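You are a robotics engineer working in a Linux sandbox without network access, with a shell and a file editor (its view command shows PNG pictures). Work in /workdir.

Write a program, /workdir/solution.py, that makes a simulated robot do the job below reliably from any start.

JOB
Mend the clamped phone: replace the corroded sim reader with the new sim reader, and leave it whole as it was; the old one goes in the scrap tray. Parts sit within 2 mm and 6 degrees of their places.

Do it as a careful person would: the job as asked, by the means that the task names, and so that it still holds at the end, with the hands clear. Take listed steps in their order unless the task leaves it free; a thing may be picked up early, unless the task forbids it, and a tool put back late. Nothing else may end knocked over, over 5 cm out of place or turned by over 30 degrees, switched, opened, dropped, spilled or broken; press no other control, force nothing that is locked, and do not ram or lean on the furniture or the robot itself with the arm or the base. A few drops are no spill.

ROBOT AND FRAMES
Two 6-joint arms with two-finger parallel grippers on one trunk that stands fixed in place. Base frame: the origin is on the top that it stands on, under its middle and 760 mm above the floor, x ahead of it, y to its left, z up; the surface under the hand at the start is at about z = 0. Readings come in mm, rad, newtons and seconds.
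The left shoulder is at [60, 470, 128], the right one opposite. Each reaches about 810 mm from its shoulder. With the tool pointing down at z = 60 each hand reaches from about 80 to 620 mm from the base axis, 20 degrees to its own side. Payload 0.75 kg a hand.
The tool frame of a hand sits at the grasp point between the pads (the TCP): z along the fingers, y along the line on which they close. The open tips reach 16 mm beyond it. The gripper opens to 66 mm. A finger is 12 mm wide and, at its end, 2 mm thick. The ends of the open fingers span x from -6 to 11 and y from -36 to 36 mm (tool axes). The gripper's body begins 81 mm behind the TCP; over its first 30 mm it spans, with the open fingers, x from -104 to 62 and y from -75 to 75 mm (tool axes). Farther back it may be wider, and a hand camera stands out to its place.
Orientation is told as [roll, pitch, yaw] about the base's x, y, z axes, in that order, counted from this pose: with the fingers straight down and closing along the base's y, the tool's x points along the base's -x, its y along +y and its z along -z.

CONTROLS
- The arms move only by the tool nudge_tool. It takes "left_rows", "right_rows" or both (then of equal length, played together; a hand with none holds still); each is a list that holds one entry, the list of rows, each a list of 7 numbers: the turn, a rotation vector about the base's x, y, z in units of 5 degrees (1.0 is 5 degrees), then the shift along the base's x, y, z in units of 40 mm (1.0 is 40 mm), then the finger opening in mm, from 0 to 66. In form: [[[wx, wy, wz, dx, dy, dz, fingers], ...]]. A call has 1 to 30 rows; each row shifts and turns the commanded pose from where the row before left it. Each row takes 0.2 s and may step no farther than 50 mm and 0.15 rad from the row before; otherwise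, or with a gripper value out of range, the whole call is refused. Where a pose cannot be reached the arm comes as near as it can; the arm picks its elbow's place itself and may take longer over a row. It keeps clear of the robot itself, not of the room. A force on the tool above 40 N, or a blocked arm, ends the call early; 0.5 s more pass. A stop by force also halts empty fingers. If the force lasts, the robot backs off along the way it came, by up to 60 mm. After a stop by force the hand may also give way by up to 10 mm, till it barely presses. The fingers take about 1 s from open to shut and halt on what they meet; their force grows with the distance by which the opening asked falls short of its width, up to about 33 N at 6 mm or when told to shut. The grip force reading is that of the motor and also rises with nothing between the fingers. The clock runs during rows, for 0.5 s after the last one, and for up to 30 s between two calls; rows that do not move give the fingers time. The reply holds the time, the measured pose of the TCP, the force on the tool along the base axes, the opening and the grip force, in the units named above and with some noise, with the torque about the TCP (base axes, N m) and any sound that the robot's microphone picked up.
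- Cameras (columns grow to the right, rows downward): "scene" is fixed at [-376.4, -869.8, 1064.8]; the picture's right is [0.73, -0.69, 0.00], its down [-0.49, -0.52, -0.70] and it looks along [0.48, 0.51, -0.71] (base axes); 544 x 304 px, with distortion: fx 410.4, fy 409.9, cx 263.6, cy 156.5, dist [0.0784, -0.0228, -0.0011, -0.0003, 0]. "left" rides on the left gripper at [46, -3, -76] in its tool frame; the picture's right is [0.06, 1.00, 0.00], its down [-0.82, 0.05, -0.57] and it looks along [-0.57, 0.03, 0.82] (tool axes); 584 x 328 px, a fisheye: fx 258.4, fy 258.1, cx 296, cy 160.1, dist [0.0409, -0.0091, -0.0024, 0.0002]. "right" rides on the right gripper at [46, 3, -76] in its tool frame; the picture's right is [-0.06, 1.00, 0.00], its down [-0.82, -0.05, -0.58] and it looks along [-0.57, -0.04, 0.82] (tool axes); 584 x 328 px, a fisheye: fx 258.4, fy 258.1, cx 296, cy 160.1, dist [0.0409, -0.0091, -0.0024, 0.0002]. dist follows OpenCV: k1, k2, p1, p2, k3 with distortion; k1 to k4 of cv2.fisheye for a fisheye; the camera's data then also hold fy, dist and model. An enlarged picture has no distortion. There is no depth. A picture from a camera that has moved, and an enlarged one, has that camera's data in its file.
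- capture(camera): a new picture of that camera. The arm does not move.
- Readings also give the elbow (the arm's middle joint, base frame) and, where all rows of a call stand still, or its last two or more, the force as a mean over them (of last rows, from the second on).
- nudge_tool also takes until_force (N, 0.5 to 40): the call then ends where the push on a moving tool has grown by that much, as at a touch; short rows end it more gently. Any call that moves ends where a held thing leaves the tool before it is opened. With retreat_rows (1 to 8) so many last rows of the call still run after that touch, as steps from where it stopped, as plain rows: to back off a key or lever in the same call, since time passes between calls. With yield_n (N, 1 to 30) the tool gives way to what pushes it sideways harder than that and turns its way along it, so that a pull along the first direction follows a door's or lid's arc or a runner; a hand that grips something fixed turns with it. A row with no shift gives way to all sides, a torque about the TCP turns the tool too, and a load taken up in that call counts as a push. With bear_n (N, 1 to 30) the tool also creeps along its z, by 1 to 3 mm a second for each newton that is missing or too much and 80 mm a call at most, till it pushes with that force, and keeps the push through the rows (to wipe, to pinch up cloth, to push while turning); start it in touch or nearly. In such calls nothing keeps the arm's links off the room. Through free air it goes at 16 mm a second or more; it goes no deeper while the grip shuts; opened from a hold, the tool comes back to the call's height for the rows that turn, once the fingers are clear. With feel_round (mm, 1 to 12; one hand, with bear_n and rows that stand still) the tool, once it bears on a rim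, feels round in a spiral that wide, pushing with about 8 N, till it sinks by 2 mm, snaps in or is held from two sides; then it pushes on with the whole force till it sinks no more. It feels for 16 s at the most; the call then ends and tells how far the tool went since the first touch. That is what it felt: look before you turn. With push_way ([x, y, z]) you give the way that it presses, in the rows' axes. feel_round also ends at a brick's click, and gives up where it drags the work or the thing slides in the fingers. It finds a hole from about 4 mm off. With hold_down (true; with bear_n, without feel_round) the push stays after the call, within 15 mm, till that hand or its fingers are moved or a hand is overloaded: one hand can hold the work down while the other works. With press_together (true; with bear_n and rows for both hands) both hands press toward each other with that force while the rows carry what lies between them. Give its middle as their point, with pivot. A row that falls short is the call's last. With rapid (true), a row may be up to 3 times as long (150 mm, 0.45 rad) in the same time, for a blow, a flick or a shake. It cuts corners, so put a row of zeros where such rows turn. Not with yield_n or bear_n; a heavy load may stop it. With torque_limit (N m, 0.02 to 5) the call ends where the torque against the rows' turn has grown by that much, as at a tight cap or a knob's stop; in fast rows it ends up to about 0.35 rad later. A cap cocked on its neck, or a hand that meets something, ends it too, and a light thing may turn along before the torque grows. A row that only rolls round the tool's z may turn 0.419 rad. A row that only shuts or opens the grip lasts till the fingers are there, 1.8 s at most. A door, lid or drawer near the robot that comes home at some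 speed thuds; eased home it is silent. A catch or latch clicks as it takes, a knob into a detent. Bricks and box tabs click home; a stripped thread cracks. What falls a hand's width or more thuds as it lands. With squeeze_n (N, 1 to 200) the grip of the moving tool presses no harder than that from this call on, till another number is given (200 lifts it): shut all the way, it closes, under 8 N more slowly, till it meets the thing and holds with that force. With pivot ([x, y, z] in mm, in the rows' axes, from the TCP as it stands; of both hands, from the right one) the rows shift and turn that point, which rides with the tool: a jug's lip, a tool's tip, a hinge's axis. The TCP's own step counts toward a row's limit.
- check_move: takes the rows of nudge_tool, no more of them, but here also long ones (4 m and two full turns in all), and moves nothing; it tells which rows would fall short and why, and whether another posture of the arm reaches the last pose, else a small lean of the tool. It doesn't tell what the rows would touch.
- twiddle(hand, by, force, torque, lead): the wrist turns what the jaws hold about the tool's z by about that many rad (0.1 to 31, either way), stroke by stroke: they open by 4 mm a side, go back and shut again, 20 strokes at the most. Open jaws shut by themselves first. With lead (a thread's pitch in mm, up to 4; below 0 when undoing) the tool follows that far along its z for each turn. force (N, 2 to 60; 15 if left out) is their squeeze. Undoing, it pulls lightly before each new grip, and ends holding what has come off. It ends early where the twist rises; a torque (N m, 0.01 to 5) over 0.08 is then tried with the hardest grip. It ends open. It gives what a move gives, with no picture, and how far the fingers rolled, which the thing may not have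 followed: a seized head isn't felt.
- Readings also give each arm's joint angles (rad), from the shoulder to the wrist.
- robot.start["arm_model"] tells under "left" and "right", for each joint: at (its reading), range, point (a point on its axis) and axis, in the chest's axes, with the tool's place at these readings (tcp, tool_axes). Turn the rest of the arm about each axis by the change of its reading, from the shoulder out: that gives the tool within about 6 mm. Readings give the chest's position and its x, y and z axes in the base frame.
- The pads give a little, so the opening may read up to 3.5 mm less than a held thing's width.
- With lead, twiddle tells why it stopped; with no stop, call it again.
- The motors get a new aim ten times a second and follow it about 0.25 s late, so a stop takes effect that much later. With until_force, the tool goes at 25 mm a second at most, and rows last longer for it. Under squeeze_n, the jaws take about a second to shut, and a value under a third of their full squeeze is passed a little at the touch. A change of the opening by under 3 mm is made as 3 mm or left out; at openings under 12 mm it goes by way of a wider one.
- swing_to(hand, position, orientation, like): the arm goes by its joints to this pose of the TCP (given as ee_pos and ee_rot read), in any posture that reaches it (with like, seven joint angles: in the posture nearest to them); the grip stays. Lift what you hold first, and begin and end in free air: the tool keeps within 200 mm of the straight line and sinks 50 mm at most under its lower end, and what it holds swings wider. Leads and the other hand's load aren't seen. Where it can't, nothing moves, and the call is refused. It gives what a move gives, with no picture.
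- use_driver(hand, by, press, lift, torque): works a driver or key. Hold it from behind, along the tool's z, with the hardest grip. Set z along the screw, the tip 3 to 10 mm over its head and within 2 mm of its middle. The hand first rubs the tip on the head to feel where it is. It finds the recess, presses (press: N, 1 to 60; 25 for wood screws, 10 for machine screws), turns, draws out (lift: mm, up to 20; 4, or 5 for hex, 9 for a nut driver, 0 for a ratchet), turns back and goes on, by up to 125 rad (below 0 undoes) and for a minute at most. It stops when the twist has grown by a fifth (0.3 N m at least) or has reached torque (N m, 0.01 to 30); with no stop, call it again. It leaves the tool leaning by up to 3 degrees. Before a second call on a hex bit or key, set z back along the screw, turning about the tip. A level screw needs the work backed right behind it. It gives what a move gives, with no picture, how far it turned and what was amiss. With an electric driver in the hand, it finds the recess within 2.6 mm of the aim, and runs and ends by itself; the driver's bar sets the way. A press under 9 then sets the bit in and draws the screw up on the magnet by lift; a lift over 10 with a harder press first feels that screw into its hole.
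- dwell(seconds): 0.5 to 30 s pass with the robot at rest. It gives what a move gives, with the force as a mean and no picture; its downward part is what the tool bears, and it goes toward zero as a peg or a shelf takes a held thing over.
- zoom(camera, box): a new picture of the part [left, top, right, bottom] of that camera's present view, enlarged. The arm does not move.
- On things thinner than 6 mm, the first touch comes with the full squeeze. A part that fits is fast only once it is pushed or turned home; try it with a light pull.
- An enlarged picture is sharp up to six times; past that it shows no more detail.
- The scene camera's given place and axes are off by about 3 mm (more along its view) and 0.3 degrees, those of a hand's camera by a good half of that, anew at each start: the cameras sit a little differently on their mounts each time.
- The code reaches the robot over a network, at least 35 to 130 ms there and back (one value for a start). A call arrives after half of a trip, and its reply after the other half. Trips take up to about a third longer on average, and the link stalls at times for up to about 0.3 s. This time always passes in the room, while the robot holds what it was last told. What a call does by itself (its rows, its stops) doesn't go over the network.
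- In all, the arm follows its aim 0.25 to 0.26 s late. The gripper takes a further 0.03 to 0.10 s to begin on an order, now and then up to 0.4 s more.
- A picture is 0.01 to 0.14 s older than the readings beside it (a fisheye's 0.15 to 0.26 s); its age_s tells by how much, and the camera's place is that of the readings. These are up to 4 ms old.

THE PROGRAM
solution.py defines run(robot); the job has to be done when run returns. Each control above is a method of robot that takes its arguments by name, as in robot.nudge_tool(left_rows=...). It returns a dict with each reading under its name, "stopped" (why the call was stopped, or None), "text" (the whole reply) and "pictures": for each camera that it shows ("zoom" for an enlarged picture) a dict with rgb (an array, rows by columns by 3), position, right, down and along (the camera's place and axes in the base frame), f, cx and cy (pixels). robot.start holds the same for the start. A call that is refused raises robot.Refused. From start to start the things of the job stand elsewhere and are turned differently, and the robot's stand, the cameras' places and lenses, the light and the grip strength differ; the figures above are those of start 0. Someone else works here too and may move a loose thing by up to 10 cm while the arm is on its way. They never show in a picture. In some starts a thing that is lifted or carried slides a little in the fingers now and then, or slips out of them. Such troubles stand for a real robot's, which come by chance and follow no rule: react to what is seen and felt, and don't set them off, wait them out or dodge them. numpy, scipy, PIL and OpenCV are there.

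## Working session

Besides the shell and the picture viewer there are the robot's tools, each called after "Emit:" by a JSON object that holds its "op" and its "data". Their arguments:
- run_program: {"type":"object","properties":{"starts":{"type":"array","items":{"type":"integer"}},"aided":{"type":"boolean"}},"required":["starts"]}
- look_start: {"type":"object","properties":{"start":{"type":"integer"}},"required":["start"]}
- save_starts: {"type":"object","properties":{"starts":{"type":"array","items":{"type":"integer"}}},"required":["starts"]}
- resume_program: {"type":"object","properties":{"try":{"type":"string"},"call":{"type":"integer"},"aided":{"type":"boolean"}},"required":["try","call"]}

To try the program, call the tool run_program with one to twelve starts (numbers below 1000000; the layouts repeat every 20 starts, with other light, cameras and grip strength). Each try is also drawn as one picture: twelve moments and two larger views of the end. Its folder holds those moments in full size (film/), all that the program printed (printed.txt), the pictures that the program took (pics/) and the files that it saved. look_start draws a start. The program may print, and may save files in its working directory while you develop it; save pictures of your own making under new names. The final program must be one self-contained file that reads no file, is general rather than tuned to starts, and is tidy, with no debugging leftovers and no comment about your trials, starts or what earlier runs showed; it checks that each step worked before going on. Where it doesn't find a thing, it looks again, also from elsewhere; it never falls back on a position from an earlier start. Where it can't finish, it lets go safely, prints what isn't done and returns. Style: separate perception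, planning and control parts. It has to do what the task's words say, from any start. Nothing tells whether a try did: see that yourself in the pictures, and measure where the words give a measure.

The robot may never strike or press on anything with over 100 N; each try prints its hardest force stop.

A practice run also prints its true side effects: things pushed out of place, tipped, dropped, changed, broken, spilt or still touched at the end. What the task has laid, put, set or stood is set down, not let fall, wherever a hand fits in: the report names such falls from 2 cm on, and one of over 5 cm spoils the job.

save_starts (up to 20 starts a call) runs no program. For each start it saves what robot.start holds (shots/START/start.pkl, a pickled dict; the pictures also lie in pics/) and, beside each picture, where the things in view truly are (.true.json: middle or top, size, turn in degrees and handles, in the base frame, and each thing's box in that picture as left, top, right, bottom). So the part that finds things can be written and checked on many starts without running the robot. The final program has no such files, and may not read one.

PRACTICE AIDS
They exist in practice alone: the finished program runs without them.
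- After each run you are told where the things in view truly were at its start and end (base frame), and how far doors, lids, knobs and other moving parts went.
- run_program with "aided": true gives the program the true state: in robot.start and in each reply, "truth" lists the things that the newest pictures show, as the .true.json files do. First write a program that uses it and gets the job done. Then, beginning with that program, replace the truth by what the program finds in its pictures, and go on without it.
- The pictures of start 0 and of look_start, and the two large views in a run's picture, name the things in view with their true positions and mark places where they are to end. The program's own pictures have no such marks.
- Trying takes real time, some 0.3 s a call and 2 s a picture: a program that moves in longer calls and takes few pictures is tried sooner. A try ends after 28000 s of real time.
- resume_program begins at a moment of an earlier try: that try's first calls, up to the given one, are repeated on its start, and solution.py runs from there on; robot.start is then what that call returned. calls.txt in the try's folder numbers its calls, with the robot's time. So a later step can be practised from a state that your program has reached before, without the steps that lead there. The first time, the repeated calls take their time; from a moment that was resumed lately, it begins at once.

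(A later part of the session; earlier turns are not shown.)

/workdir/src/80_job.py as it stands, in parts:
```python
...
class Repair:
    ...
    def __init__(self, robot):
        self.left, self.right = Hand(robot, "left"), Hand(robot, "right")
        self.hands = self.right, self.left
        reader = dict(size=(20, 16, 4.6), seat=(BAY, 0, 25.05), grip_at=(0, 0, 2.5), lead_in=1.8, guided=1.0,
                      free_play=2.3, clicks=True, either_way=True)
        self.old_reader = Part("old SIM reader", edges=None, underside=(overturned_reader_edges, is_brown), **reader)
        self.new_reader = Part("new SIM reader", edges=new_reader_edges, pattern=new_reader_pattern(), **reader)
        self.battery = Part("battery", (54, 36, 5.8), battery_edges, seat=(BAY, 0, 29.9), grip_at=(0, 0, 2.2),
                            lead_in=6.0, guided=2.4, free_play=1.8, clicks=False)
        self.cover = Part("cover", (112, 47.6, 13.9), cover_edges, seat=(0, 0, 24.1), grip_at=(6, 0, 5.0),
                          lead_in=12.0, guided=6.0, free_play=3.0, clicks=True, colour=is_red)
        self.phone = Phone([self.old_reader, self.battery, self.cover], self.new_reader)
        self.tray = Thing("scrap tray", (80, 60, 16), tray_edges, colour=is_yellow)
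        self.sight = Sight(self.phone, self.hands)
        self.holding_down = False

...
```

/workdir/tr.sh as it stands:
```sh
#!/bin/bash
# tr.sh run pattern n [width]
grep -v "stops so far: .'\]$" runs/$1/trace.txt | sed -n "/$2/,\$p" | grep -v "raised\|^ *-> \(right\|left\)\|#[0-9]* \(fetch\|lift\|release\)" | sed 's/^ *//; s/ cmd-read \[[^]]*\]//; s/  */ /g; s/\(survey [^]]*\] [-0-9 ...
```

Emit:
{"op": "run_program", "data": {"starts": [40,41,42,43,44,45,46,47,48,49,50,51]}}

```text
start 40: the program ran to its end; ended at 578 s after 267 calls; force stops 0; side effects: none; picture: runs/038_start40/film.png
truly, at the start (base frame, mm): clamped keypad phone middle [293.0, 10.0, 19.0], turned -90.0 degrees; new sim reader middle [295.0, 170.0, 18.0], turned -90.0 degrees; battery cover middle [293.0, 10.0, 32.0], turned -90.0 degrees; scrap tray top [278.0, -187.0, 17.0], turned -97.0 degrees; scrap tray middle [278.0, -187.0, 21.0], turned -97.0 degrees; right mouse button middle [380.0, -263.0, 37.0], slid to -0.0 (shut 0.0, open 1.0); scroll wheel middle [379.0, -276.0, 41.0], turned to 0.0 degrees (shut 0.0, open 360.0); glue remover middle [454.0, -174.0, 28.0], turned 9.0 degrees; computer mouse middle [355.0, -277.0, 32.0], turned 4.0 degrees; left mouse button middle [382.0, -289.0, 37.0], slid to -0.0 (shut 0.0, open 1.0); precision screwdriver middle [440.0, -108.0, 12.0], turned -4.0 degrees; toothbrush middle [446.0, -91.0, 12.0], turned -4.0 degrees; opening card middle [380.0, -34.0, 4.0], turned -20.0 degrees; slim screwdriver middle [485.0, -129.0, 4.0], turned 0.0 degrees; spare part pad middle [295.0, 170.0, 10.0], turned -90.0 degrees; magnet pin middle [422.0, 97.0, 16.0], turned -86.0 degrees
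truly, at the end (base frame, mm): clamped keypad phone middle [293.0, 10.0, 19.0], turned -90.0 degrees; new sim reader middle [293.0, 3.0, 28.0], turned -90.0 degrees; battery cover middle [293.0, 10.0, 32.0], turned -90.0 degrees; corroded sim reader middle [278.0, -188.0, 19.0], turned -90.0 degrees; scrap tray top [278.0, -187.0, 17.0], turned -97.0 degrees; scroll wheel middle [379.0, -276.0, 41.0], turned to 0.0 degrees (shut 0.0, open 360.0); right mouse button middle [380.0, -263.0, 37.0], slid to -0.0 (shut 0.0, open 1.0); scrap tray middle [278.0, -187.0, 21.0], turned -97.0 degrees; computer mouse middle [355.0, -277.0, 32.0], turned 4.0 degrees; left mouse button middle [382.0, -289.0, 37.0], slid to -0.0 (shut 0.0, open 1.0); hot air hose middle [353.0, 359.0, 27.0]; spare part pad middle [295.0, 170.0, 10.0], turned -90.0 degrees; glue remover middle [454.0, -174.0, 28.0], turned 9.0 degrees; mouse pad middle [448.0, -304.0, 14.0], turned -89.0 degrees; precision screwdriver middle [440.0, -108.0, 12.0], turned -3.0 degrees; toothbrush middle [446.0, -91.0, 12.0], turned -4.0 degrees
truly, parts that move: right mouse button slides from 0 (shut) to 1 (open) mm: -0 at the start, -0 to -0 on the way, -0 at the end; scroll wheel turns from 0 (shut) to 360 (open) degrees: 0 at the start, 0 to 0 on the way, 0 at the end; left mouse button slides from 0 (shut) to 1 (open) mm: -0 at the start, -0 to -0 on the way, -0 at the end; tweezer leg turns from 0 (shut) to 5 (open) degrees: -0 at the start, -0 to -0 on the way, -0 at the end
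The phone is mended.

start 41: the program ran to its end; ended at 544 s after 254 calls; force stops 0; side effects: none; picture: runs/038_start41/film.png
truly, at the start (base frame, mm): clamped keypad phone middle [343.0, 10.0, 19.0], turned -90.0 degrees; new sim reader middle [345.0, 170.0, 18.0], turned -90.0 degrees; battery cover middle [343.0, 10.0, 32.0], turned -90.0 degrees; scrap tray top [323.0, -189.0, 17.0], turned -90.0 degrees; scrap tray middle [323.0, -189.0, 21.0], turned -90.0 degrees; spare part pad middle [345.0, 170.0, 10.0], turned -90.0 degrees; right mouse button middle [430.0, -263.0, 37.0], slid to -0.0 (shut 0.0, open 1.0); scroll wheel middle [429.0, -276.0, 41.0], turned to 0.0 degrees (shut 0.0, open 360.0); computer mouse middle [405.0, -277.0, 32.0], turned 4.0 degrees; left mouse button middle [432.0, -289.0, 37.0], slid to -0.0 (shut 0.0, open 1.0); magnet pin middle [472.0, 97.0, 16.0], turned -86.0 degrees; silicone work mat middle [450.0, 100.0, 4.0], turned -90.0 degrees; glue remover middle [504.0, -174.0, 28.0], turned 9.0 degrees; opening card middle [430.0, -34.0, 4.0], turned -20.0 degrees; precision screwdriver middle [490.0, -108.0, 12.0], turned -4.0 degrees; toothbrush middle [496.0, -91.0, 12.0], turned -4.0 degrees
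truly, at the end (base frame, mm): clamped keypad phone middle [343.0, 10.0, 19.0], turned -90.0 degrees; battery cover middle [343.0, 10.0, 32.0], turned -90.0 degrees; corroded sim reader middle [324.0, -189.0, 19.0], turned -90.0 degrees; scrap tray top [323.0, -189.0, 17.0], turned -90.0 degrees; scrap tray middle [323.0, -189.0, 21.0], turned -90.0 degrees; computer mouse middle [405.0, -277.0, 32.0], turned 4.0 degrees; scroll wheel middle [429.0, -276.0, 41.0], turned to 0.0 degrees (shut 0.0, open 360.0); right mouse button middle [430.0, -263.0, 37.0], slid to -0.0 (shut 0.0, open 1.0); left mouse button middle [432.0, -289.0, 37.0], slid to -0.0 (shut 0.0, open 1.0); spare part pad middle [345.0, 170.0, 10.0], turned -90.0 degrees; hot air hose middle [403.0, 359.0, 27.0]; glue remover middle [504.0, -174.0, 28.0], turned 9.0 degrees; mouse pad middle [498.0, -304.0, 14.0], turned -89.0 degrees; precision screwdriver middle [490.0, -108.0, 12.0], turned -3.0 degrees; magnet pin middle [472.0, 97.0, 16.0], turned -85.0 degrees; opening card middle [431.0, -34.0, 4.0], turned -20.0 degrees
truly, parts that move: right mouse button slides from 0 (shut) to 1 (open) mm: -0 at the start, -0 to -0 on the way, -0 at the end; scroll wheel turns from 0 (shut) to 360 (open) degrees: 0 at the start, 0 to 0 on the way, 0 at the end; left mouse button slides from 0 (shut) to 1 (open) mm: -0 at the start, -0 to -0 on the way, -0 at the end; tweezer leg turns from 0 (shut) to 5 (open) degrees: -0 at the start, -0 to -0 on the way, -0 at the end; remover speed button slides from 0 (shut) to 1 (open) mm: -0 at the start, -0 to -0 on the way, -0 at the end; remover power button slides from 0 (shut) to 1 (open) mm: -0 at the start, -0 to -0 on the way, -0 at the end
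The phone is mended.

start 42: the program ran to its end; ended at 580 s after 269 calls; force stops 0; side effects: none; picture: runs/038_start42/film.png
truly, at the start (base frame, mm): clamped keypad phone middle [343.0, 10.0, 19.0], turned -90.0 degrees; new sim reader middle [345.0, 170.0, 18.0], turned -90.0 degrees; battery cover middle [343.0, 10.0, 32.0], turned -90.0 degrees; scrap tray top [331.0, -182.0, 17.0], turned -92.0 degrees; scrap tray middle [331.0, -182.0, 21.0], turned -92.0 degrees; spare part pad middle [345.0, 170.0, 10.0], turned -90.0 degrees; right mouse button middle [430.0, -263.0, 37.0], slid to -0.0 (shut 0.0, open 1.0); computer mouse middle [405.0, -277.0, 32.0], turned 4.0 degrees; scroll wheel middle [429.0, -276.0, 41.0], turned to 0.0 degrees (shut 0.0, open 360.0); left mouse button middle [432.0, -289.0, 37.0], slid to -0.0 (shut 0.0, open 1.0); opening card middle [430.0, -34.0, 4.0], turned -20.0 degrees; glue remover middle [504.0, -174.0, 28.0], turned 9.0 degrees; magnet pin middle [472.0, 97.0, 16.0], turned -86.0 degrees; silicone work mat middle [450.0, 100.0, 4.0], turned -90.0 degrees; precision screwdriver middle [490.0, -108.0, 12.0], turned -4.0 degrees; toothbrush middle [496.0, -91.0, 12.0], turned -4.0 degrees
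truly, at the end (base frame, mm): clamped keypad phone middle [343.0, 10.0, 19.0], turned -90.0 degrees; battery cover middle [343.0, 10.0, 32.0], turned -90.0 degrees; corroded sim reader middle [332.0, -183.0, 19.0], turned -90.0 degrees; scrap tray top [332.0, -182.0, 17.0], turned -92.0 degrees; scrap tray middle [332.0, -182.0, 21.0], turned -92.0 degrees; computer mouse middle [405.0, -277.0, 32.0], turned 4.0 degrees; scroll wheel middle [429.0, -276.0, 41.0], turned to 0.0 degrees (shut 0.0, open 360.0); right mouse button middle [430.0, -263.0, 37.0], slid to -0.0 (shut 0.0, open 1.0); left mouse button middle [432.0, -289.0, 37.0], slid to -0.0 (shut 0.0, open 1.0); spare part pad middle [345.0, 170.0, 10.0], turned -90.0 degrees; hot air hose middle [403.0, 359.0, 27.0]; glue remover middle [504.0, -174.0, 28.0], turned 9.0 degrees; mouse pad middle [498.0, -304.0, 14.0], turned -89.0 degrees; precision screwdriver middle [490.0, -108.0, 12.0], turned -3.0 degrees; magnet pin middle [472.0, 97.0, 16.0], turned -85.0 degrees; wide tooth comb middle [458.0, 387.0, 4.0], turned -33.0 degrees
truly, parts that move: right mouse button slides from 0 (shut) to 1 (open) mm: -0 at the start, -0 to -0 on the way, -0 at the end; scroll wheel turns from 0 (shut) to 360 (open) degrees: 0 at the start, 0 to 0 on the way, 0 at the end; left mouse button slides from 0 (shut) to 1 (open) mm: -0 at the start, -0 to -0 on the way, -0 at the end; tweezer leg turns from 0 (shut) to 5 (open) degrees: -0 at the start, -0 to -0 on the way, -0 at the end; remover power button slides from 0 (shut) to 1 (open) mm: -0 at the start, -0 to -0 on the way, -0 at the end
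The phone is mended.

start 43: the program ran to its end; ended at 559 s after 259 calls; force stops 0; side effects: none; picture: runs/038_start43/film.png
truly, at the start (base frame, mm): clamped keypad phone middle [293.0, -40.0, 19.0], turned -90.0 degrees; new sim reader middle [295.0, 120.0, 18.0], turned -90.0 degrees; battery cover middle [293.0, -40.0, 32.0], turned -90.0 degrees; scrap tray top [280.0, -238.0, 17.0], turned -90.0 degrees; glue remover middle [454.0, -224.0, 28.0], turned 9.0 degrees; right mouse button middle [380.0, -313.0, 37.0], slid to -0.0 (shut 0.0, open 1.0); scroll wheel middle [379.0, -326.0, 41.0], turned to 0.0 degrees (shut 0.0, open 360.0); scrap tray middle [280.0, -238.0, 21.0], turned -90.0 degrees; left mouse button middle [382.0, -339.0, 37.0], slid to -0.0 (shut 0.0, open 1.0); precision screwdriver middle [440.0, -158.0, 12.0], turned -4.0 degrees; computer mouse middle [355.0, -327.0, 32.0], turned 4.0 degrees; toothbrush middle [446.0, -141.0, 12.0], turned -4.0 degrees; spare part pad middle [295.0, 120.0, 10.0], turned -90.0 degrees; slim screwdriver middle [485.0, -179.0, 4.0], turned 0.0 degrees; opening card middle [380.0, -84.0, 4.0], turned -20.0 degrees; magnet pin middle [422.0, 47.0, 16.0], turned -86.0 degrees
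truly, at the end (base frame, mm): clamped keypad phone middle [293.0, -40.0, 19.0], turned -90.0 degrees; new sim reader middle [293.0, -47.0, 28.0], turned -90.0 degrees; battery cover middle [293.0, -40.0, 32.0], turned -90.0 degrees; corroded sim reader middle [280.0, -238.0, 19.0], turned -90.0 degrees; scrap tray top [281.0, -237.0, 17.0], turned -90.0 degrees; scroll wheel middle [379.0, -326.0, 41.0], turned to 0.0 degrees (shut 0.0, open 360.0); right mouse button middle [380.0, -313.0, 37.0], slid to -0.0 (shut 0.0, open 1.0); scrap tray middle [281.0, -237.0, 21.0], turned -90.0 degrees; computer mouse middle [355.0, -327.0, 32.0], turned 4.0 degrees; left mouse button middle [382.0, -339.0, 37.0], slid to -0.0 (shut 0.0, open 1.0); spare part pad middle [295.0, 120.0, 10.0], turned -90.0 degrees; hot air hose middle [352.0, 309.0, 27.0]; glue remover middle [454.0, -224.0, 28.0], turned 9.0 degrees; mouse pad middle [448.0, -354.0, 14.0], turned -89.0 degrees; magnet pin middle [422.0, 47.0, 16.0], turned -85.0 degrees; wide tooth comb middle [408.0, 337.0, 4.0], turned -33.0 degrees
truly, parts that move: right mouse button slides from 0 (shut) to 1 (open) mm: -0 at the start, -0 to -0 on the way, -0 at the end; scroll wheel turns from 0 (shut) to 360 (open) degrees: 0 at the start, 0 to 0 on the way, 0 at the end; left mouse button slides from 0 (shut) to 1 (open) mm: -0 at the start, -0 to -0 on the way, -0 at the end; tweezer leg turns from 0 (shut) to 5 (open) degrees: -0 at the start, -0 to -0 on the way, -0 at the end; remover speed button slides from 0 (shut) to 1 (open) mm: -0 at the start, -0 to -0 on the way, -0 at the end; remover power button slides from 0 (shut) to 1 (open) mm: -0 at the start, -0 to -0 on the way, -0 at the end
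The phone is mended.

start 44: the program ran to its end; ended at 626 s after 275 calls; force stops 0; side effects: none; picture: runs/038_start44/film.png
truly, at the start (base frame, mm): clamped keypad phone middle [343.0, 10.0, 19.0], turned -90.0 degrees; new sim reader middle [345.0, 170.0, 18.0], turned -90.0 degrees; battery cover middle [343.0, 10.0, 32.0], turned -90.0 degrees; scrap tray top [330.0, -188.0, 17.0], turned -90.0 degrees; scrap tray middle [330.0, -188.0, 21.0], turned -90.0 degrees; spare part pad middle [345.0, 170.0, 10.0], turned -90.0 degrees; opening card middle [430.0, -34.0, 4.0], turned -20.0 degrees; right mouse button middle [430.0, -263.0, 37.0], slid to -0.0 (shut 0.0, open 1.0); hot air hose middle [402.0, 360.0, 27.0]; magnet pin middle [472.0, 97.0, 16.0], turned -86.0 degrees; toothbrush middle [496.0, -91.0, 12.0], turned -4.0 degrees; scroll wheel middle [429.0, -276.0, 41.0], turned to 0.0 degrees (shut 0.0, open 360.0); glue remover middle [504.0, -174.0, 28.0], turned 9.0 degrees; precision screwdriver middle [490.0, -108.0, 12.0], turned -3.0 degrees; computer mouse middle [405.0, -277.0, 32.0], turned 4.0 degrees; magnet pin middle [511.0, 125.0, 16.0], turned -86.0 degrees
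truly, at the end (base frame, mm): clamped keypad phone middle [343.0, 9.0, 19.0], turned -90.0 degrees; new sim reader middle [343.0, 2.0, 28.0], turned -90.0 degrees; battery cover middle [343.0, 9.0, 32.0], turned -90.0 degrees; corroded sim reader middle [328.0, -188.0, 19.0], turned -90.0 degrees; scrap tray top [331.0, -187.0, 17.0], turned -90.0 degrees; scrap tray middle [331.0, -187.0, 21.0], turned -90.0 degrees; computer mouse middle [405.0, -277.0, 32.0], turned 4.0 degrees; scroll wheel middle [429.0, -276.0, 41.0], turned to 0.0 degrees (shut 0.0, open 360.0); spare part pad middle [345.0, 170.0, 10.0], turned -90.0 degrees; right mouse button middle [430.0, -263.0, 37.0], slid to -0.0 (shut 0.0, open 1.0); left mouse button middle [432.0, -289.0, 37.0], slid to -0.0 (shut 0.0, open 1.0); hot air hose middle [402.0, 360.0, 27.0]; glue remover middle [504.0, -174.0, 28.0], turned 9.0 degrees; mouse pad middle [498.0, -304.0, 14.0], turned -89.0 degrees; magnet pin middle [472.0, 97.0, 16.0], turned -85.0 degrees; wide tooth comb middle [458.0, 387.0, 4.0], turned -33.0 degrees
truly, parts that move: right mouse button slides from 0 (shut) to 1 (open) mm: -0 at the start, -0 to -0 on the way, -0 at the end; scroll wheel turns from 0 (shut) to 360 (open) degrees: 0 at the start, 0 to 0 on the way, 0 at the end; left mouse button slides from 0 (shut) to 1 (open) mm: -0 at the start, -0 to -0 on the way, -0 at the end; tweezer leg turns from 0 (shut) to 5 (open) degrees: -0 at the start, -0 to -0 on the way, -0 at the end; remover speed button slides from 0 (shut) to 1 (open) mm: -0 at the start, -0 to -0 on the way, -0 at the end; remover power button slides from 0 (shut) to 1 (open) mm: -0 at the start, -0 to -0 on the way, -0 at the end
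The phone is mended.

start 45: the program ran to its end; ended at 625 s after 284 calls; force stops 0; side effects: none; picture: runs/038_start45/film.png
truly, at the start (base frame, mm): clamped keypad phone middle [343.0, -90.0, 19.0], turned -90.0 degrees; new sim reader middle [345.0, 70.0, 18.0], turned -90.0 degrees; battery cover middle [343.0, -90.0, 32.0], turned -90.0 degrees; scrap tray top [330.0, -288.0, 17.0], turned -90.0 degrees; scroll wheel middle [429.0, -376.0, 41.0], turned to 0.0 degrees (shut 0.0, open 360.0); right mouse button middle [430.0, -363.0, 37.0], slid to -0.0 (shut 0.0, open 1.0); spare part pad middle [345.0, 70.0, 10.0], turned -90.0 degrees; left mouse button middle [432.0, -389.0, 37.0], slid to -0.0 (shut 0.0, open 1.0); computer mouse middle [405.0, -377.0, 32.0], turned 4.0 degrees; scrap tray middle [330.0, -288.0, 21.0], turned -90.0 degrees; glue remover middle [504.0, -274.0, 28.0], turned 9.0 degrees; mouse pad middle [498.0, -404.0, 14.0], turned -89.0 degrees; magnet pin middle [472.0, -3.0, 16.0], turned -86.0 degrees; precision screwdriver middle [490.0, -208.0, 12.0], turned -4.0 degrees; silicone work mat middle [450.0, 0.0, 4.0], turned -90.0 degrees; toothbrush middle [496.0, -191.0, 12.0], turned -4.0 degrees
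truly, at the end (base frame, mm): clamped keypad phone middle [344.0, -90.0, 19.0], turned -90.0 degrees; new sim reader middle [344.0, -97.0, 28.0], turned -90.0 degrees; battery cover middle [344.0, -90.0, 32.0], turned -90.0 degrees; corroded sim reader middle [329.0, -290.0, 19.0], turned -90.0 degrees; scrap tray top [331.0, -288.0, 17.0], turned -90.0 degrees; scrap tray middle [331.0, -288.0, 21.0], turned -90.0 degrees; computer mouse middle [405.0, -377.0, 32.0], turned 4.0 degrees; spare part pad middle [346.0, 70.0, 10.0], turned -90.0 degrees; scroll wheel middle [429.0, -376.0, 41.0], turned to 0.0 degrees (shut 0.0, open 360.0); right mouse button middle [430.0, -363.0, 37.0], slid to -0.0 (shut 0.0, open 1.0); left mouse button middle [432.0, -389.0, 37.0], slid to -0.0 (shut 0.0, open 1.0); hot air hose middle [402.0, 259.0, 27.0]; glue remover middle [504.0, -274.0, 28.0], turned 9.0 degrees; mouse pad middle [498.0, -404.0, 14.0], turned -89.0 degrees; wide tooth comb middle [458.0, 287.0, 4.0], turned -33.0 degrees; magnet pin middle [472.0, -3.0, 16.0], turned -85.0 degrees
truly, parts that move: scroll wheel turns from 0 (shut) to 360 (open) degrees: 0 at the start, 0 to 0 on the way, 0 at the end; right mouse button slides from 0 (shut) to 1 (open) mm: -0 at the start, -0 to -0 on the way, -0 at the end; left mouse button slides from 0 (shut) to 1 (open) mm: -0 at the start, -0 to -0 on the way, -0 at the end; tweezer leg turns from 0 (shut) to 5 (open) degrees: -0 at the start, -0 to -0 on the way, -0 at the end; remover speed button slides from 0 (shut) to 1 (open) mm: -0 at the start, -0 to -0 on the way, -0 at the end; remover power button slides from 0 (shut) to 1 (open) mm: -0 at the start, -0 to -0 on the way, -0 at the end
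The phone is mended.

start 46: the program ran to its end; ended at 546 s after 261 calls; force stops 0; side effects: none; picture: runs/038_start46/film.png
truly, at the start (base frame, mm): clamped keypad phone middle [343.0, 10.0, 19.0], turned -90.0 degrees; new sim reader middle [345.0, 170.0, 18.0], turned -90.0 degrees; battery cover middle [343.0, 10.0, 32.0], turned -90.0 degrees; scrap tray top [319.0, -191.0, 17.0], turned -89.0 degrees; scrap tray middle [319.0, -191.0, 21.0], turned -89.0 degrees; spare part pad middle [345.0, 170.0, 10.0], turned -90.0 degrees; magnet pin middle [472.0, 97.0, 16.0], turned -86.0 degrees; opening card middle [430.0, -34.0, 4.0], turned -20.0 degrees; right mouse button middle [430.0, -263.0, 37.0], slid to -0.0 (shut 0.0, open 1.0); silicone work mat middle [450.0, 100.0, 4.0], turned -90.0 degrees; computer mouse middle [405.0, -277.0, 32.0], turned 4.0 degrees; glue remover middle [504.0, -174.0, 28.0], turned 9.0 degrees; toothbrush middle [496.0, -91.0, 12.0], turned -4.0 degrees; precision screwdriver middle [490.0, -108.0, 12.0], turned -4.0 degrees; left mouse button middle [432.0, -289.0, 37.0], slid to -0.0 (shut 0.0, open 1.0); tweezer leg middle [463.0, 24.0, 7.0], turned to -0.0 degrees (shut 0.0, open 5.0)
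truly, at the end (base frame, mm): clamped keypad phone middle [343.0, 10.0, 19.0], turned -90.0 degrees; new sim reader middle [343.0, 3.0, 28.0], turned -90.0 degrees; battery cover middle [343.0, 10.0, 32.0], turned -90.0 degrees; corroded sim reader middle [319.0, -191.0, 19.0], turned -90.0 degrees; scrap tray top [319.0, -190.0, 17.0], turned -89.0 degrees; scrap tray middle [319.0, -190.0, 21.0], turned -89.0 degrees; computer mouse middle [405.0, -277.0, 32.0], turned 4.0 degrees; spare part pad middle [345.0, 170.0, 10.0], turned -90.0 degrees; scroll wheel middle [429.0, -276.0, 41.0], turned to 0.0 degrees (shut 0.0, open 360.0); right mouse button middle [430.0, -263.0, 37.0], slid to -0.0 (shut 0.0, open 1.0); left mouse button middle [432.0, -289.0, 37.0], slid to -0.0 (shut 0.0, open 1.0); hot air hose middle [403.0, 359.0, 27.0]; glue remover middle [504.0, -174.0, 28.0], turned 9.0 degrees; mouse pad middle [498.0, -304.0, 14.0], turned -89.0 degrees; magnet pin middle [472.0, 97.0, 16.0], turned -85.0 degrees; wide tooth comb middle [458.0, 387.0, 4.0], turned -33.0 degrees
truly, parts that move: right mouse button slides from 0 (shut) to 1 (open) mm: -0 at the start, -0 to -0 on the way, -0 at the end; left mouse button slides from 0 (shut) to 1 (open) mm: -0 at the start, -0 to -0 on the way, -0 at the end; tweezer leg turns from 0 (shut) to 5 (open) degrees: -0 at the start, -0 to -0 on the way, -0 at the end; remover speed button slides from 0 (shut) to 1 (open) mm: -0 at the start, -0 to -0 on the way, -0 at the end; scroll wheel turns from 0 (shut) to 360 (open) degrees: 0 at the start, 0 to 0 on the way, 0 at the end
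The phone is mended.

start 47: the program ran to its end; ended at 526 s after 250 calls; force stops 0; side effects: none; picture: runs/038_start47/film.png
truly, at the start (base frame, mm): clamped keypad phone middle [343.0, 10.0, 19.0], turned -90.0 degrees; new sim reader middle [345.0, 170.0, 18.0], turned -90.0 degrees; battery cover middle [343.0, 10.0, 32.0], turned -90.0 degrees; scrap tray top [335.0, -189.0, 17.0], turned -98.0 degrees; scrap tray middle [335.0, -189.0, 21.0], turned -98.0 degrees; opening card middle [430.0, -34.0, 4.0], turned -20.0 degrees; spare part pad middle [345.0, 170.0, 10.0], turned -90.0 degrees; right mouse button middle [430.0, -263.0, 37.0], slid to -0.0 (shut 0.0, open 1.0); computer mouse middle [405.0, -277.0, 32.0], turned 4.0 degrees; glue remover middle [504.0, -174.0, 28.0], turned 9.0 degrees; toothbrush middle [496.0, -91.0, 12.0], turned -4.0 degrees; precision screwdriver middle [490.0, -108.0, 12.0], turned -4.0 degrees; tweezer leg middle [463.0, 24.0, 7.0], turned to -0.0 degrees (shut 0.0, open 5.0); tweezers middle [459.0, 17.0, 7.0], turned -159.0 degrees; slim screwdriver middle [535.0, -129.0, 4.0], turned 0.0 degrees; magnet pin middle [472.0, 97.0, 16.0], turned -86.0 degrees
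truly, at the end (base frame, mm): clamped keypad phone middle [342.0, 9.0, 19.0], turned -90.0 degrees; battery cover middle [342.0, 9.0, 32.0], turned -90.0 degrees; corroded sim reader middle [335.0, -188.0, 19.0], turned -90.0 degrees; scrap tray top [336.0, -188.0, 17.0], turned -98.0 degrees; scrap tray middle [336.0, -188.0, 21.0], turned -98.0 degrees; computer mouse middle [405.0, -277.0, 32.0], turned 4.0 degrees; scroll wheel middle [429.0, -276.0, 41.0], turned to 0.0 degrees (shut 0.0, open 360.0); right mouse button middle [430.0, -263.0, 37.0], slid to -0.0 (shut 0.0, open 1.0); left mouse button middle [432.0, -289.0, 37.0], slid to -0.0 (shut 0.0, open 1.0); spare part pad middle [345.0, 170.0, 10.0], turned -90.0 degrees; hot air hose middle [403.0, 359.0, 27.0]; glue remover middle [504.0, -174.0, 28.0], turned 9.0 degrees; mouse pad middle [498.0, -304.0, 14.0], turned -89.0 degrees; precision screwdriver middle [490.0, -108.0, 12.0], turned -4.0 degrees; toothbrush middle [496.0, -91.0, 12.0], turned -4.0 degrees; opening card middle [430.0, -34.0, 4.0], turned -20.0 degrees
truly, parts that move: right mouse button slides from 0 (shut) to 1 (open) mm: -0 at the start, -0 to -0 on the way, -0 at the end; tweezer leg turns from 0 (shut) to 5 (open) degrees: -0 at the start, -0 to -0 on the way, -0 at the end; scroll wheel turns from 0 (shut) to 360 (open) degrees: 0 at the start, 0 to 0 on the way, 0 at the end; remover speed button slides from 0 (shut) to 1 (open) mm: -0 at the start, -0 to -0 on the way, -0 at the end; remover power button slides from 0 (shut) to 1 (open) mm: -0 at the start, -0 to -0 on the way, -0 at the end; left mouse button slides from 0 (shut) to 1 (open) mm: -0 at the start, -0 to -0 on the way, -0 at the end
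The phone is mended.

start 48: the program ran to its end; ended at 667 s after 288 calls; force stops 0; side effects: none; picture: runs/038_start48/film.png
truly, at the start (base frame, mm): clamped keypad phone middle [343.0, 10.0, 19.0], turned -90.0 degrees; new sim reader middle [345.0, 170.0, 18.0], turned -90.0 degrees; battery cover middle [343.0, 10.0, 32.0], turned -90.0 degrees; scrap tray top [319.0, -191.0, 17.0], turned -89.0 degrees; scrap tray middle [319.0, -191.0, 21.0], turned -89.0 degrees; spare part pad middle [345.0, 170.0, 10.0], turned -90.0 degrees; magnet pin middle [472.0, 97.0, 16.0], turned -86.0 degrees; opening card middle [430.0, -34.0, 4.0], turned -20.0 degrees; silicone work mat middle [450.0, 100.0, 4.0], turned -90.0 degrees; right mouse button middle [430.0, -263.0, 37.0], slid to -0.0 (shut 0.0, open 1.0); computer mouse middle [405.0, -277.0, 32.0], turned 4.0 degrees; glue remover middle [504.0, -174.0, 28.0], turned 9.0 degrees; tweezer leg middle [463.0, 24.0, 7.0], turned to -0.0 degrees (shut 0.0, open 5.0); toothbrush middle [496.0, -91.0, 12.0], turned -4.0 degrees; precision screwdriver middle [490.0, -108.0, 12.0], turned -3.0 degrees; tweezers middle [459.0, 18.0, 7.0], turned -159.0 degrees
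truly, at the end (base frame, mm): clamped keypad phone middle [343.0, 10.0, 19.0], turned -90.0 degrees; battery cover middle [343.0, 10.0, 32.0], turned -90.0 degrees; corroded sim reader middle [320.0, -191.0, 19.0], turned -90.0 degrees; scrap tray top [320.0, -190.0, 17.0], turned -89.0 degrees; scrap tray middle [320.0, -190.0, 21.0], turned -89.0 degrees; computer mouse middle [405.0, -277.0, 32.0], turned 4.0 degrees; scroll wheel middle [429.0, -276.0, 41.0], turned to 0.0 degrees (shut 0.0, open 360.0); right mouse button middle [430.0, -263.0, 37.0], slid to -0.0 (shut 0.0, open 1.0); left mouse button middle [432.0, -289.0, 37.0], slid to -0.0 (shut 0.0, open 1.0); spare part pad middle [345.0, 170.0, 10.0], turned -90.0 degrees; hot air hose middle [402.0, 360.0, 27.0]; glue remover middle [504.0, -174.0, 28.0], turned 9.0 degrees; mouse pad middle [498.0, -304.0, 14.0], turned -89.0 degrees; precision screwdriver middle [490.0, -108.0, 12.0], turned -3.0 degrees; magnet pin middle [472.0, 97.0, 16.0], turned -85.0 degrees; opening card middle [430.0, -34.0, 4.0], turned -20.0 degrees
truly, parts that move: right mouse button slides from 0 (shut) to 1 (open) mm: -0 at the start, -0 to -0 on the way, -0 at the end; tweezer leg turns from 0 (shut) to 5 (open) degrees: -0 at the start, -0 to -0 on the way, -0 at the end; left mouse button slides from 0 (shut) to 1 (open) mm: -0 at the start, -0 to -0 on the way, -0 at the end; scroll wheel turns from 0 (shut) to 360 (open) degrees: 0 at the start, 0 to 0 on the way, 0 at the end
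The phone is mended.

start 49: the program ran to its end; ended at 659 s after 292 calls; force stops 0; side effects: none; picture: runs/038_start49/film.png
truly, at the start (base frame, mm): clamped keypad phone middle [343.0, -40.0, 19.0], turned -90.0 degrees; new sim reader middle [345.0, 120.0, 18.0], turned -90.0 degrees; battery cover middle [343.0, -40.0, 32.0], turned -90.0 degrees; scrap tray top [334.0, -236.0, 17.0], turned -85.0 degrees; spare part pad middle [345.0, 120.0, 10.0], turned -90.0 degrees; scrap tray middle [334.0, -236.0, 21.0], turned -85.0 degrees; magnet pin middle [472.0, 47.0, 16.0], turned -86.0 degrees; silicone work mat middle [450.0, 50.0, 4.0], turned -90.0 degrees; opening card middle [430.0, -84.0, 4.0], turned -20.0 degrees; magnet pin middle [511.0, 75.0, 16.0], turned -86.0 degrees; right mouse button middle [430.0, -313.0, 37.0], slid to -0.0 (shut 0.0, open 1.0); tweezer leg middle [463.0, -26.0, 7.0], turned to -0.0 degrees (shut 0.0, open 5.0); phone mainboard middle [511.0, 48.0, 16.0], turned -86.0 degrees; magnet pin middle [509.0, 21.0, 16.0], turned -86.0 degrees; computer mouse middle [405.0, -327.0, 32.0], turned 4.0 degrees; scroll wheel middle [429.0, -326.0, 41.0], turned to 0.0 degrees (shut 0.0, open 360.0)
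truly, at the end (base frame, mm): clamped keypad phone middle [344.0, -39.0, 19.0], turned -90.0 degrees; new sim reader middle [344.0, -46.0, 28.0], turned -90.0 degrees; battery cover middle [344.0, -39.0, 32.0], turned -90.0 degrees; corroded sim reader middle [334.0, -236.0, 19.0], turned -89.0 degrees; scrap tray top [334.0, -236.0, 17.0], turned -85.0 degrees; scrap tray middle [334.0, -236.0, 21.0], turned -85.0 degrees; computer mouse middle [405.0, -327.0, 32.0], turned 4.0 degrees; spare part pad middle [345.0, 120.0, 10.0], turned -90.0 degrees; scroll wheel middle [429.0, -326.0, 41.0], turned to 0.0 degrees (shut 0.0, open 360.0); right mouse button middle [430.0, -313.0, 37.0], slid to -0.0 (shut 0.0, open 1.0); left mouse button middle [432.0, -339.0, 37.0], slid to -0.0 (shut 0.0, open 1.0); hot air hose middle [402.0, 309.0, 27.0]; glue remover middle [504.0, -224.0, 28.0], turned 9.0 degrees; mouse pad middle [498.0, -354.0, 14.0], turned -89.0 degrees; wide tooth comb middle [458.0, 337.0, 4.0], turned -33.0 degrees; magnet pin middle [472.0, 47.0, 16.0], turned -86.0 degrees
truly, parts that move: right mouse button slides from 0 (shut) to 1 (open) mm: -0 at the start, -0 to -0 on the way, -0 at the end; tweezer leg turns from 0 (shut) to 5 (open) degrees: -0 at the start, -0 to -0 on the way, -0 at the end; scroll wheel turns from 0 (shut) to 360 (open) degrees: 0 at the start, 0 to 0 on the way, 0 at the end; left mouse button slides from 0 (shut) to 1 (open) mm: -0 at the start, -0 to -0 on the way, -0 at the end; remover speed button slides from 0 (shut) to 1 (open) mm: -0 at the start, -0 to -0 on the way, -0 at the end
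The phone is mended.

start 50: the program ran to its end; ended at 546 s after 255 calls; force stops 0; side effects: none; picture: runs/038_start50/film.png
truly, at the start (base frame, mm): clamped keypad phone middle [293.0, 10.0, 19.0], turned -90.0 degrees; new sim reader middle [295.0, 170.0, 18.0], turned -90.0 degrees; battery cover middle [293.0, 10.0, 32.0], turned -90.0 degrees; scrap tray top [280.0, -188.0, 17.0], turned -90.0 degrees; scrap tray middle [280.0, -188.0, 21.0], turned -90.0 degrees; spare part pad middle [295.0, 170.0, 10.0], turned -90.0 degrees; magnet pin middle [422.0, 97.0, 16.0], turned -86.0 degrees; magnet pin middle [461.0, 125.0, 16.0], turned -86.0 degrees; right mouse button middle [380.0, -263.0, 37.0], slid to -0.0 (shut 0.0, open 1.0); glue remover middle [454.0, -174.0, 28.0], turned 9.0 degrees; opening card middle [380.0, -34.0, 4.0], turned -20.0 degrees; precision screwdriver middle [440.0, -108.0, 12.0], turned -4.0 degrees; toothbrush middle [446.0, -91.0, 12.0], turned -4.0 degrees; scroll wheel middle [379.0, -276.0, 41.0], turned to 0.0 degrees (shut 0.0, open 360.0); silicone work mat middle [400.0, 100.0, 4.0], turned -90.0 degrees; phone mainboard middle [461.0, 98.0, 16.0], turned -86.0 degrees
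truly, at the end (base frame, mm): clamped keypad phone middle [292.0, 10.0, 19.0], turned -90.0 degrees; battery cover middle [292.0, 10.0, 32.0], turned -90.0 degrees; corroded sim reader middle [280.0, -189.0, 19.0], turned -90.0 degrees; scrap tray top [281.0, -187.0, 17.0], turned -90.0 degrees; scrap tray middle [281.0, -187.0, 21.0], turned -90.0 degrees; computer mouse middle [355.0, -277.0, 32.0], turned 4.0 degrees; scroll wheel middle [379.0, -276.0, 41.0], turned to 0.0 degrees (shut 0.0, open 360.0); right mouse button middle [380.0, -263.0, 37.0], slid to -0.0 (shut 0.0, open 1.0); left mouse button middle [382.0, -289.0, 37.0], slid to -0.0 (shut 0.0, open 1.0); spare part pad middle [295.0, 170.0, 10.0], turned -90.0 degrees; hot air hose middle [353.0, 359.0, 27.0]; glue remover middle [454.0, -174.0, 28.0], turned 9.0 degrees; mouse pad middle [448.0, -304.0, 14.0], turned -89.0 degrees; precision screwdriver middle [440.0, -108.0, 12.0], turned -4.0 degrees; toothbrush middle [445.0, -91.0, 12.0], turned -4.0 degrees; phone back cover middle [503.0, -277.0, 21.0], turned -94.0 degrees
truly, parts that move: right mouse button slides from 0 (shut) to 1 (open) mm: -0 at the start, -0 to -0 on the way, -0 at the end; scroll wheel turns from 0 (shut) to 360 (open) degrees: 0 at the start, 0 to 0 on the way, 0 at the end; left mouse button slides from 0 (shut) to 1 (open) mm: -0 at the start, -0 to -0 on the way, -0 at the end; tweezer leg turns from 0 (shut) to 5 (open) degrees: -0 at the start, -0 to -0 on the way, -0 at the end
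The phone is mended.

start 51: the program ran to its end; ended at 552 s after 258 calls; force stops 0; side effects: none; picture: runs/038_start51/film.png
truly, at the start (base frame, mm): clamped keypad phone middle [293.0, 10.0, 19.0], turned -90.0 degrees; new sim reader middle [295.0, 170.0, 18.0], turned -90.0 degrees; battery cover middle [293.0, 10.0, 32.0], turned -90.0 degrees; scrap tray top [271.0, -189.0, 17.0], turned -92.0 degrees; spare part pad middle [295.0, 170.0, 10.0], turned -90.0 degrees; magnet pin middle [422.0, 97.0, 16.0], turned -86.0 degrees; silicone work mat middle [400.0, 100.0, 4.0], turned -90.0 degrees; magnet pin middle [461.0, 125.0, 16.0], turned -86.0 degrees; scrap tray middle [271.0, -189.0, 21.0], turned -92.0 degrees; phone mainboard middle [461.0, 98.0, 16.0], turned -86.0 degrees; magnet pin middle [459.0, 71.0, 16.0], turned -86.0 degrees; tweezer leg middle [413.0, 24.0, 7.0], turned to -0.0 degrees (shut 0.0, open 5.0); right mouse button middle [380.0, -263.0, 37.0], slid to -0.0 (shut 0.0, open 1.0); tweezers middle [409.0, 17.0, 7.0], turned -159.0 degrees; glue remover middle [454.0, -174.0, 28.0], turned 9.0 degrees; scroll wheel middle [379.0, -276.0, 41.0], turned to 0.0 degrees (shut 0.0, open 360.0)
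truly, at the end (base frame, mm): clamped keypad phone middle [293.0, 11.0, 19.0], turned -90.0 degrees; battery cover middle [293.0, 11.0, 32.0], turned -90.0 degrees; corroded sim reader middle [272.0, -187.0, 19.0], turned -90.0 degrees; scrap tray top [272.0, -188.0, 17.0], turned -92.0 degrees; scroll wheel middle [379.0, -276.0, 41.0], turned to 0.0 degrees (shut 0.0, open 360.0); right mouse button middle [380.0, -263.0, 37.0], slid to -0.0 (shut 0.0, open 1.0); scrap tray middle [272.0, -188.0, 21.0], turned -92.0 degrees; computer mouse middle [355.0, -277.0, 32.0], turned 4.0 degrees; left mouse button middle [382.0, -289.0, 37.0], slid to -0.0 (shut 0.0, open 1.0); spare part pad middle [295.0, 170.0, 10.0], turned -90.0 degrees; hot air hose middle [353.0, 359.0, 27.0]; glue remover middle [454.0, -174.0, 28.0], turned 9.0 degrees; mouse pad middle [448.0, -304.0, 14.0], turned -89.0 degrees; precision screwdriver middle [440.0, -108.0, 12.0], turned -4.0 degrees; wide tooth comb middle [408.0, 387.0, 4.0], turned -33.0 degrees; magnet pin middle [422.0, 97.0, 16.0], turned -86.0 degrees
truly, parts that move: tweezer leg turns from 0 (shut) to 5 (open) degrees: -0 at the start, -0 to -0 on the way, -0 at the end; right mouse button slides from 0 (shut) to 1 (open) mm: -0 at the start, -0 to -0 on the way, -0 at the end; scroll wheel turns from 0 (shut) to 360 (open) degrees: 0 at the start, 0 to 0 on the way, 0 at the end; left mouse button slides from 0 (shut) to 1 (open) mm: -0 at the start, -0 to -0 on the way, -0 at the end
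The phone is mended.
```

```bash
cd /workdir && cp -r src old/src_v6; for s in 40 41 42 43 44 45 46 47 48 49 50 51; do echo -n "$s: snaps $(grep -c 'heard: snap' runs/038_start$s/trace.txt) pops $(grep -c 'heard: pop' runs/038_start$s/trace.txt) thud $(grep -c 'thud' runs/038_start$s/trace.txt) nomatch $(grep -c 'NO MATCH' runs/038_start$s/trace.txt) failed $(grep -c FAILED runs/038_start$s/trace.txt) felt $(grep -c FELT runs/038_start$s/trace.txt) "; grep "seat error" runs/038_start$s/trace.txt | sed -n '2p;4p;6p' | sed 's/.*\[/[/' | tr '\n' ' '; echo; done
```

```text
40: snaps 2 pops 2 thud 0 nomatch 6 failed 1 felt 1 [-0.04 0.03 0.58 | 0.4 1.1 0.3] [-0.58 0.44 -0.58 | 0.9 0.0 -0.0] [-0.46 -0.02 -0.79 | 0.4 -0.3 -0.0] 
41: snaps 2 pops 2 thud 0 nomatch 6 failed 0 felt 1 [0.01 -0.03 0.42 | 0.3 1.1 -0.1] [-0.24 0.24 -0.18 | 0.5 -0.3 -0.1] [-0.57 -0.11 -0.04 | -0.3 0.7 -0.0] 
42: snaps 2 pops 2 thud 0 nomatch 6 failed 1 felt 0 [-0.03 0.02 0.60 | 0.4 1.3 -0.1] [-0.49 0.09 -0.70 | 1.0 -0.1 -0.0] [-0.85 0.21 -0.35 | 0.0 0.2 -0.1] 
43: snaps 2 pops 2 thud 0 nomatch 6 failed 0 felt 1 [-0.01 -0.06 0.42 | -0.0 1.1 0.3] [-0.58 0.09 -0.06 | 0.6 -0.2 -0.0] [-0.31 0.03 -0.58 | 0.1 -0.3 0.1] 
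44: snaps 3 pops 3 thud 0 nomatch 6 failed 1 felt 1 [-0.18 -0.06 0.78 | 0.2 1.4 0.2] [0.04 -0.08 0.14 | 0.4 -0.3 0.4] [-0.45 -0.05 -0.39 | -0.1 -0.6 -0.1] 
45: snaps 2 pops 2 thud 0 nomatch 6 failed 0 felt 2 [0.03 -0.03 0.49 | 0.2 -1.1 -0.5] [-0.55 0.16 -0.29 | 0.3 -0.1 0.5] [-0.40 0.00 -0.82 | 0.1 -0.2 0.1] 
46: snaps 2 pops 2 thud 0 nomatch 6 failed 0 felt 0 [-0.10 0.00 0.68 | 0.1 1.3 -0.0] [-0.62 0.04 -0.52 | 0.6 -0.1 0.0] [-0.51 -0.01 -0.75 | -0.4 -0.2 -0.0] 
47: snaps 3 pops 3 thud 0 nomatch 6 failed 0 felt 1 [-0.08 -0.03 0.65 | 0.3 1.2 0.2] [0.24 -0.35 -0.06 | 0.6 -0.1 -0.0] [-0.18 0.07 0.04 | -0.6 -0.0 0.0] 
48: snaps 2 pops 2 thud 0 nomatch 6 failed 1 felt 0 [0.00 0.00 0.43 | 0.1 1.1 -0.1] [-0.34 0.16 -0.38 | 0.7 -0.0 -0.0] [-0.27 0.08 -0.51 | 0.0 -0.3 -0.0] 
49: snaps 2 pops 2 thud 0 nomatch 6 failed 0 felt 1 [0.04 0.01 0.58 | 0.3 -0.9 -0.0] [-0.02 0.40 -0.33 | 0.6 -0.2 -0.2] [-0.46 -0.30 -0.34 | -1.8 0.1 -0.0] 
50: snaps 2 pops 2 thud 0 nomatch 6 failed 0 felt 1 [-0.11 -0.02 0.78 | 0.0 1.3 -0.2] [0.03 -0.37 -0.02 | 0.5 -0.2 -0.0] [-0.39 0.18 -0.38 | -0.2 -0.5 -0.0] 
51: snaps 3 pops 3 thud 0 nomatch 6 failed 0 felt 1 [-0.04 -0.03 0.66 | 0.3 1.1 -0.0] [-0.39 0.41 0.03 | 0.4 -0.2 -0.0] [-0.38 -0.09 -0.43 | 0.3 -0.5 -0.2] 
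```

View /workdir/runs/038_start48/film.png

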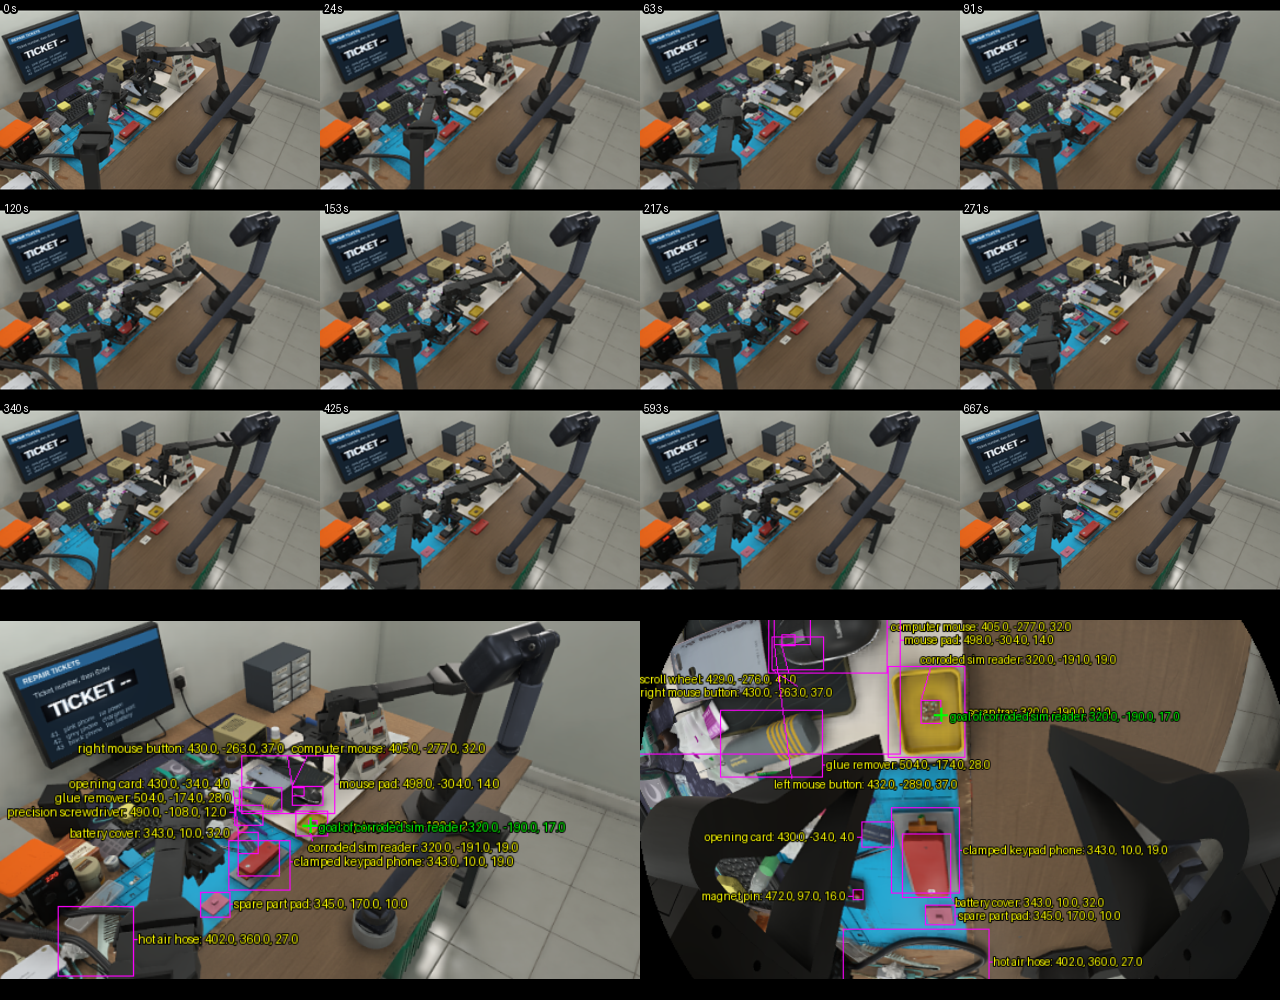

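```bash
cd /workdir && for s in 44 47 51; do echo "== $s"; grep "heard\|#[0-9]* \(fit\|release\|press_home\|lay_aside\|scrap\|lower_into\|clear_hands\)" runs/038_start$s/trace.txt | sed "s/^ *//; s/!! \[\([0-9]*\) t=[0-9]*\] \['heard: /\1</; s/'\]/>/; s/ \(left\|right\).*//; s/SIM reader//" | tr '\n' ' '; echo; done; ./tr.sh 038_start47 "lower_into_seat" 40 140 | grep -B7 -A8 -m1 "heard: snap"; grep -h "NO MATCH" runs/038_start47/trace.txt | tr -s ' ' | tr '\n' ';'
```

```text
== 44
#35 lay_aside cover 53<pop> #66 release #70 lay_aside battery #92 release #96 scrap old  107<pop> #122 release #126 fit new  #143 lower_into_seat 155<snap> #156 release 157<pop> #161 press_home 165<snap> #171 fit battery #182 lower_into_seat #213 release #218 press_home #227 fit cover #242 lower_into_seat 257<snap> #258 release #263 press_home #273 clear_hands 
== 47
#35 lay_aside cover 52<pop> #65 release #69 lay_aside battery #93 release #97 scrap old  106<pop> #122 release #126 fit new  #142 lower_into_seat 151<snap> #152 release 153<pop> #159 press_home 162<snap> #168 fit battery #180 lower_into_seat #191 release #196 press_home #206 fit cover #221 lower_into_seat 231<snap> #232 release #237 press_home #248 clear_hands 
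== 51
#35 lay_aside cover 56<pop> #68 release #72 lay_aside battery #93 release #97 scrap old  106<pop> #121 release #125 fit new  #140 lower_into_seat 152<snap> #153 release 154<pop> #158 press_home 161<snap> #167 fit battery #181 lower_into_seat #195 release #203 press_home #214 fit cover #227 lower_into_seat #241 release #246 press_home 250<snap> #257 clear_hands 
m041 new SIM reader 63 0.95 [-0.11 -0.05 0.17 | -0.0 0.2 -0.0]
tip in part [0.66 0.04 0.88] [ 0.12 -0.04 -0.15]
m042 phone 91 0.98 [0.27 0.16 -0.18 | 0.2 -0.1 -0.1]
survey [344.71 9.12] -90.08 <344.7 9.1 0.0 yaw -90.1 tilt 0.0>
go left ok 0 steps <344.8 1.4 29.8 yaw 89.8 tilt 0.4> [-0.17 0.42 1.07 | 0.4 0.1 0.3] [-8.8 13.8 -2. ]
sink 3.87 went [0.12 0.15 -3.13 | 0.2 0.4 -0.1] to [344.7 1.93 27.7 ] F [-9.5 14.5 -0.9]
sink 2.74 went [0.29 -0.21 -0.19 | 0.0 -0.0 -0.0] to [344.99 1.72 27.5 ] F [-4.5 6.9 3. ]
!! [151 t=306] ['heard: snap']
send left [345.22 1.01 27.24] F [ 5.3 -9. 19. ] w 14.8 L 19.0 14.74
send left [345.28 0.99 26.91] F [-7.6 10.5 6.3] w 14.8 L 6.3 1.82
!! [153 t=310] ['heard: pop']
send left [349.59 1.17 27.14] F [ 1.3 -0.8 7.8] w 24.6 L 7.8 
send left [352.14 1.41 27.15] F [ 4.8 -5. 9.7] w 31.3 L 9.7 
send left [352.02 2.3 25.85] F [ 3.9 -3. 6.1] w 38.9 L 6.1 
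m043 phone 132 0.99 [-0.30 -0.00 0.16 | -0.2 0.0 0.1]
survey [344.9 9.22] -89.97 <344.9 9.3 0.1 yaw -90.0 tilt 0.2>
 m002 phone NO MATCH; m004 phone NO MATCH; m009 phone NO MATCH; m011 phone NO MATCH; m016 scrap tray NO MATCH; m018 scrap tray NO MATCH;
```

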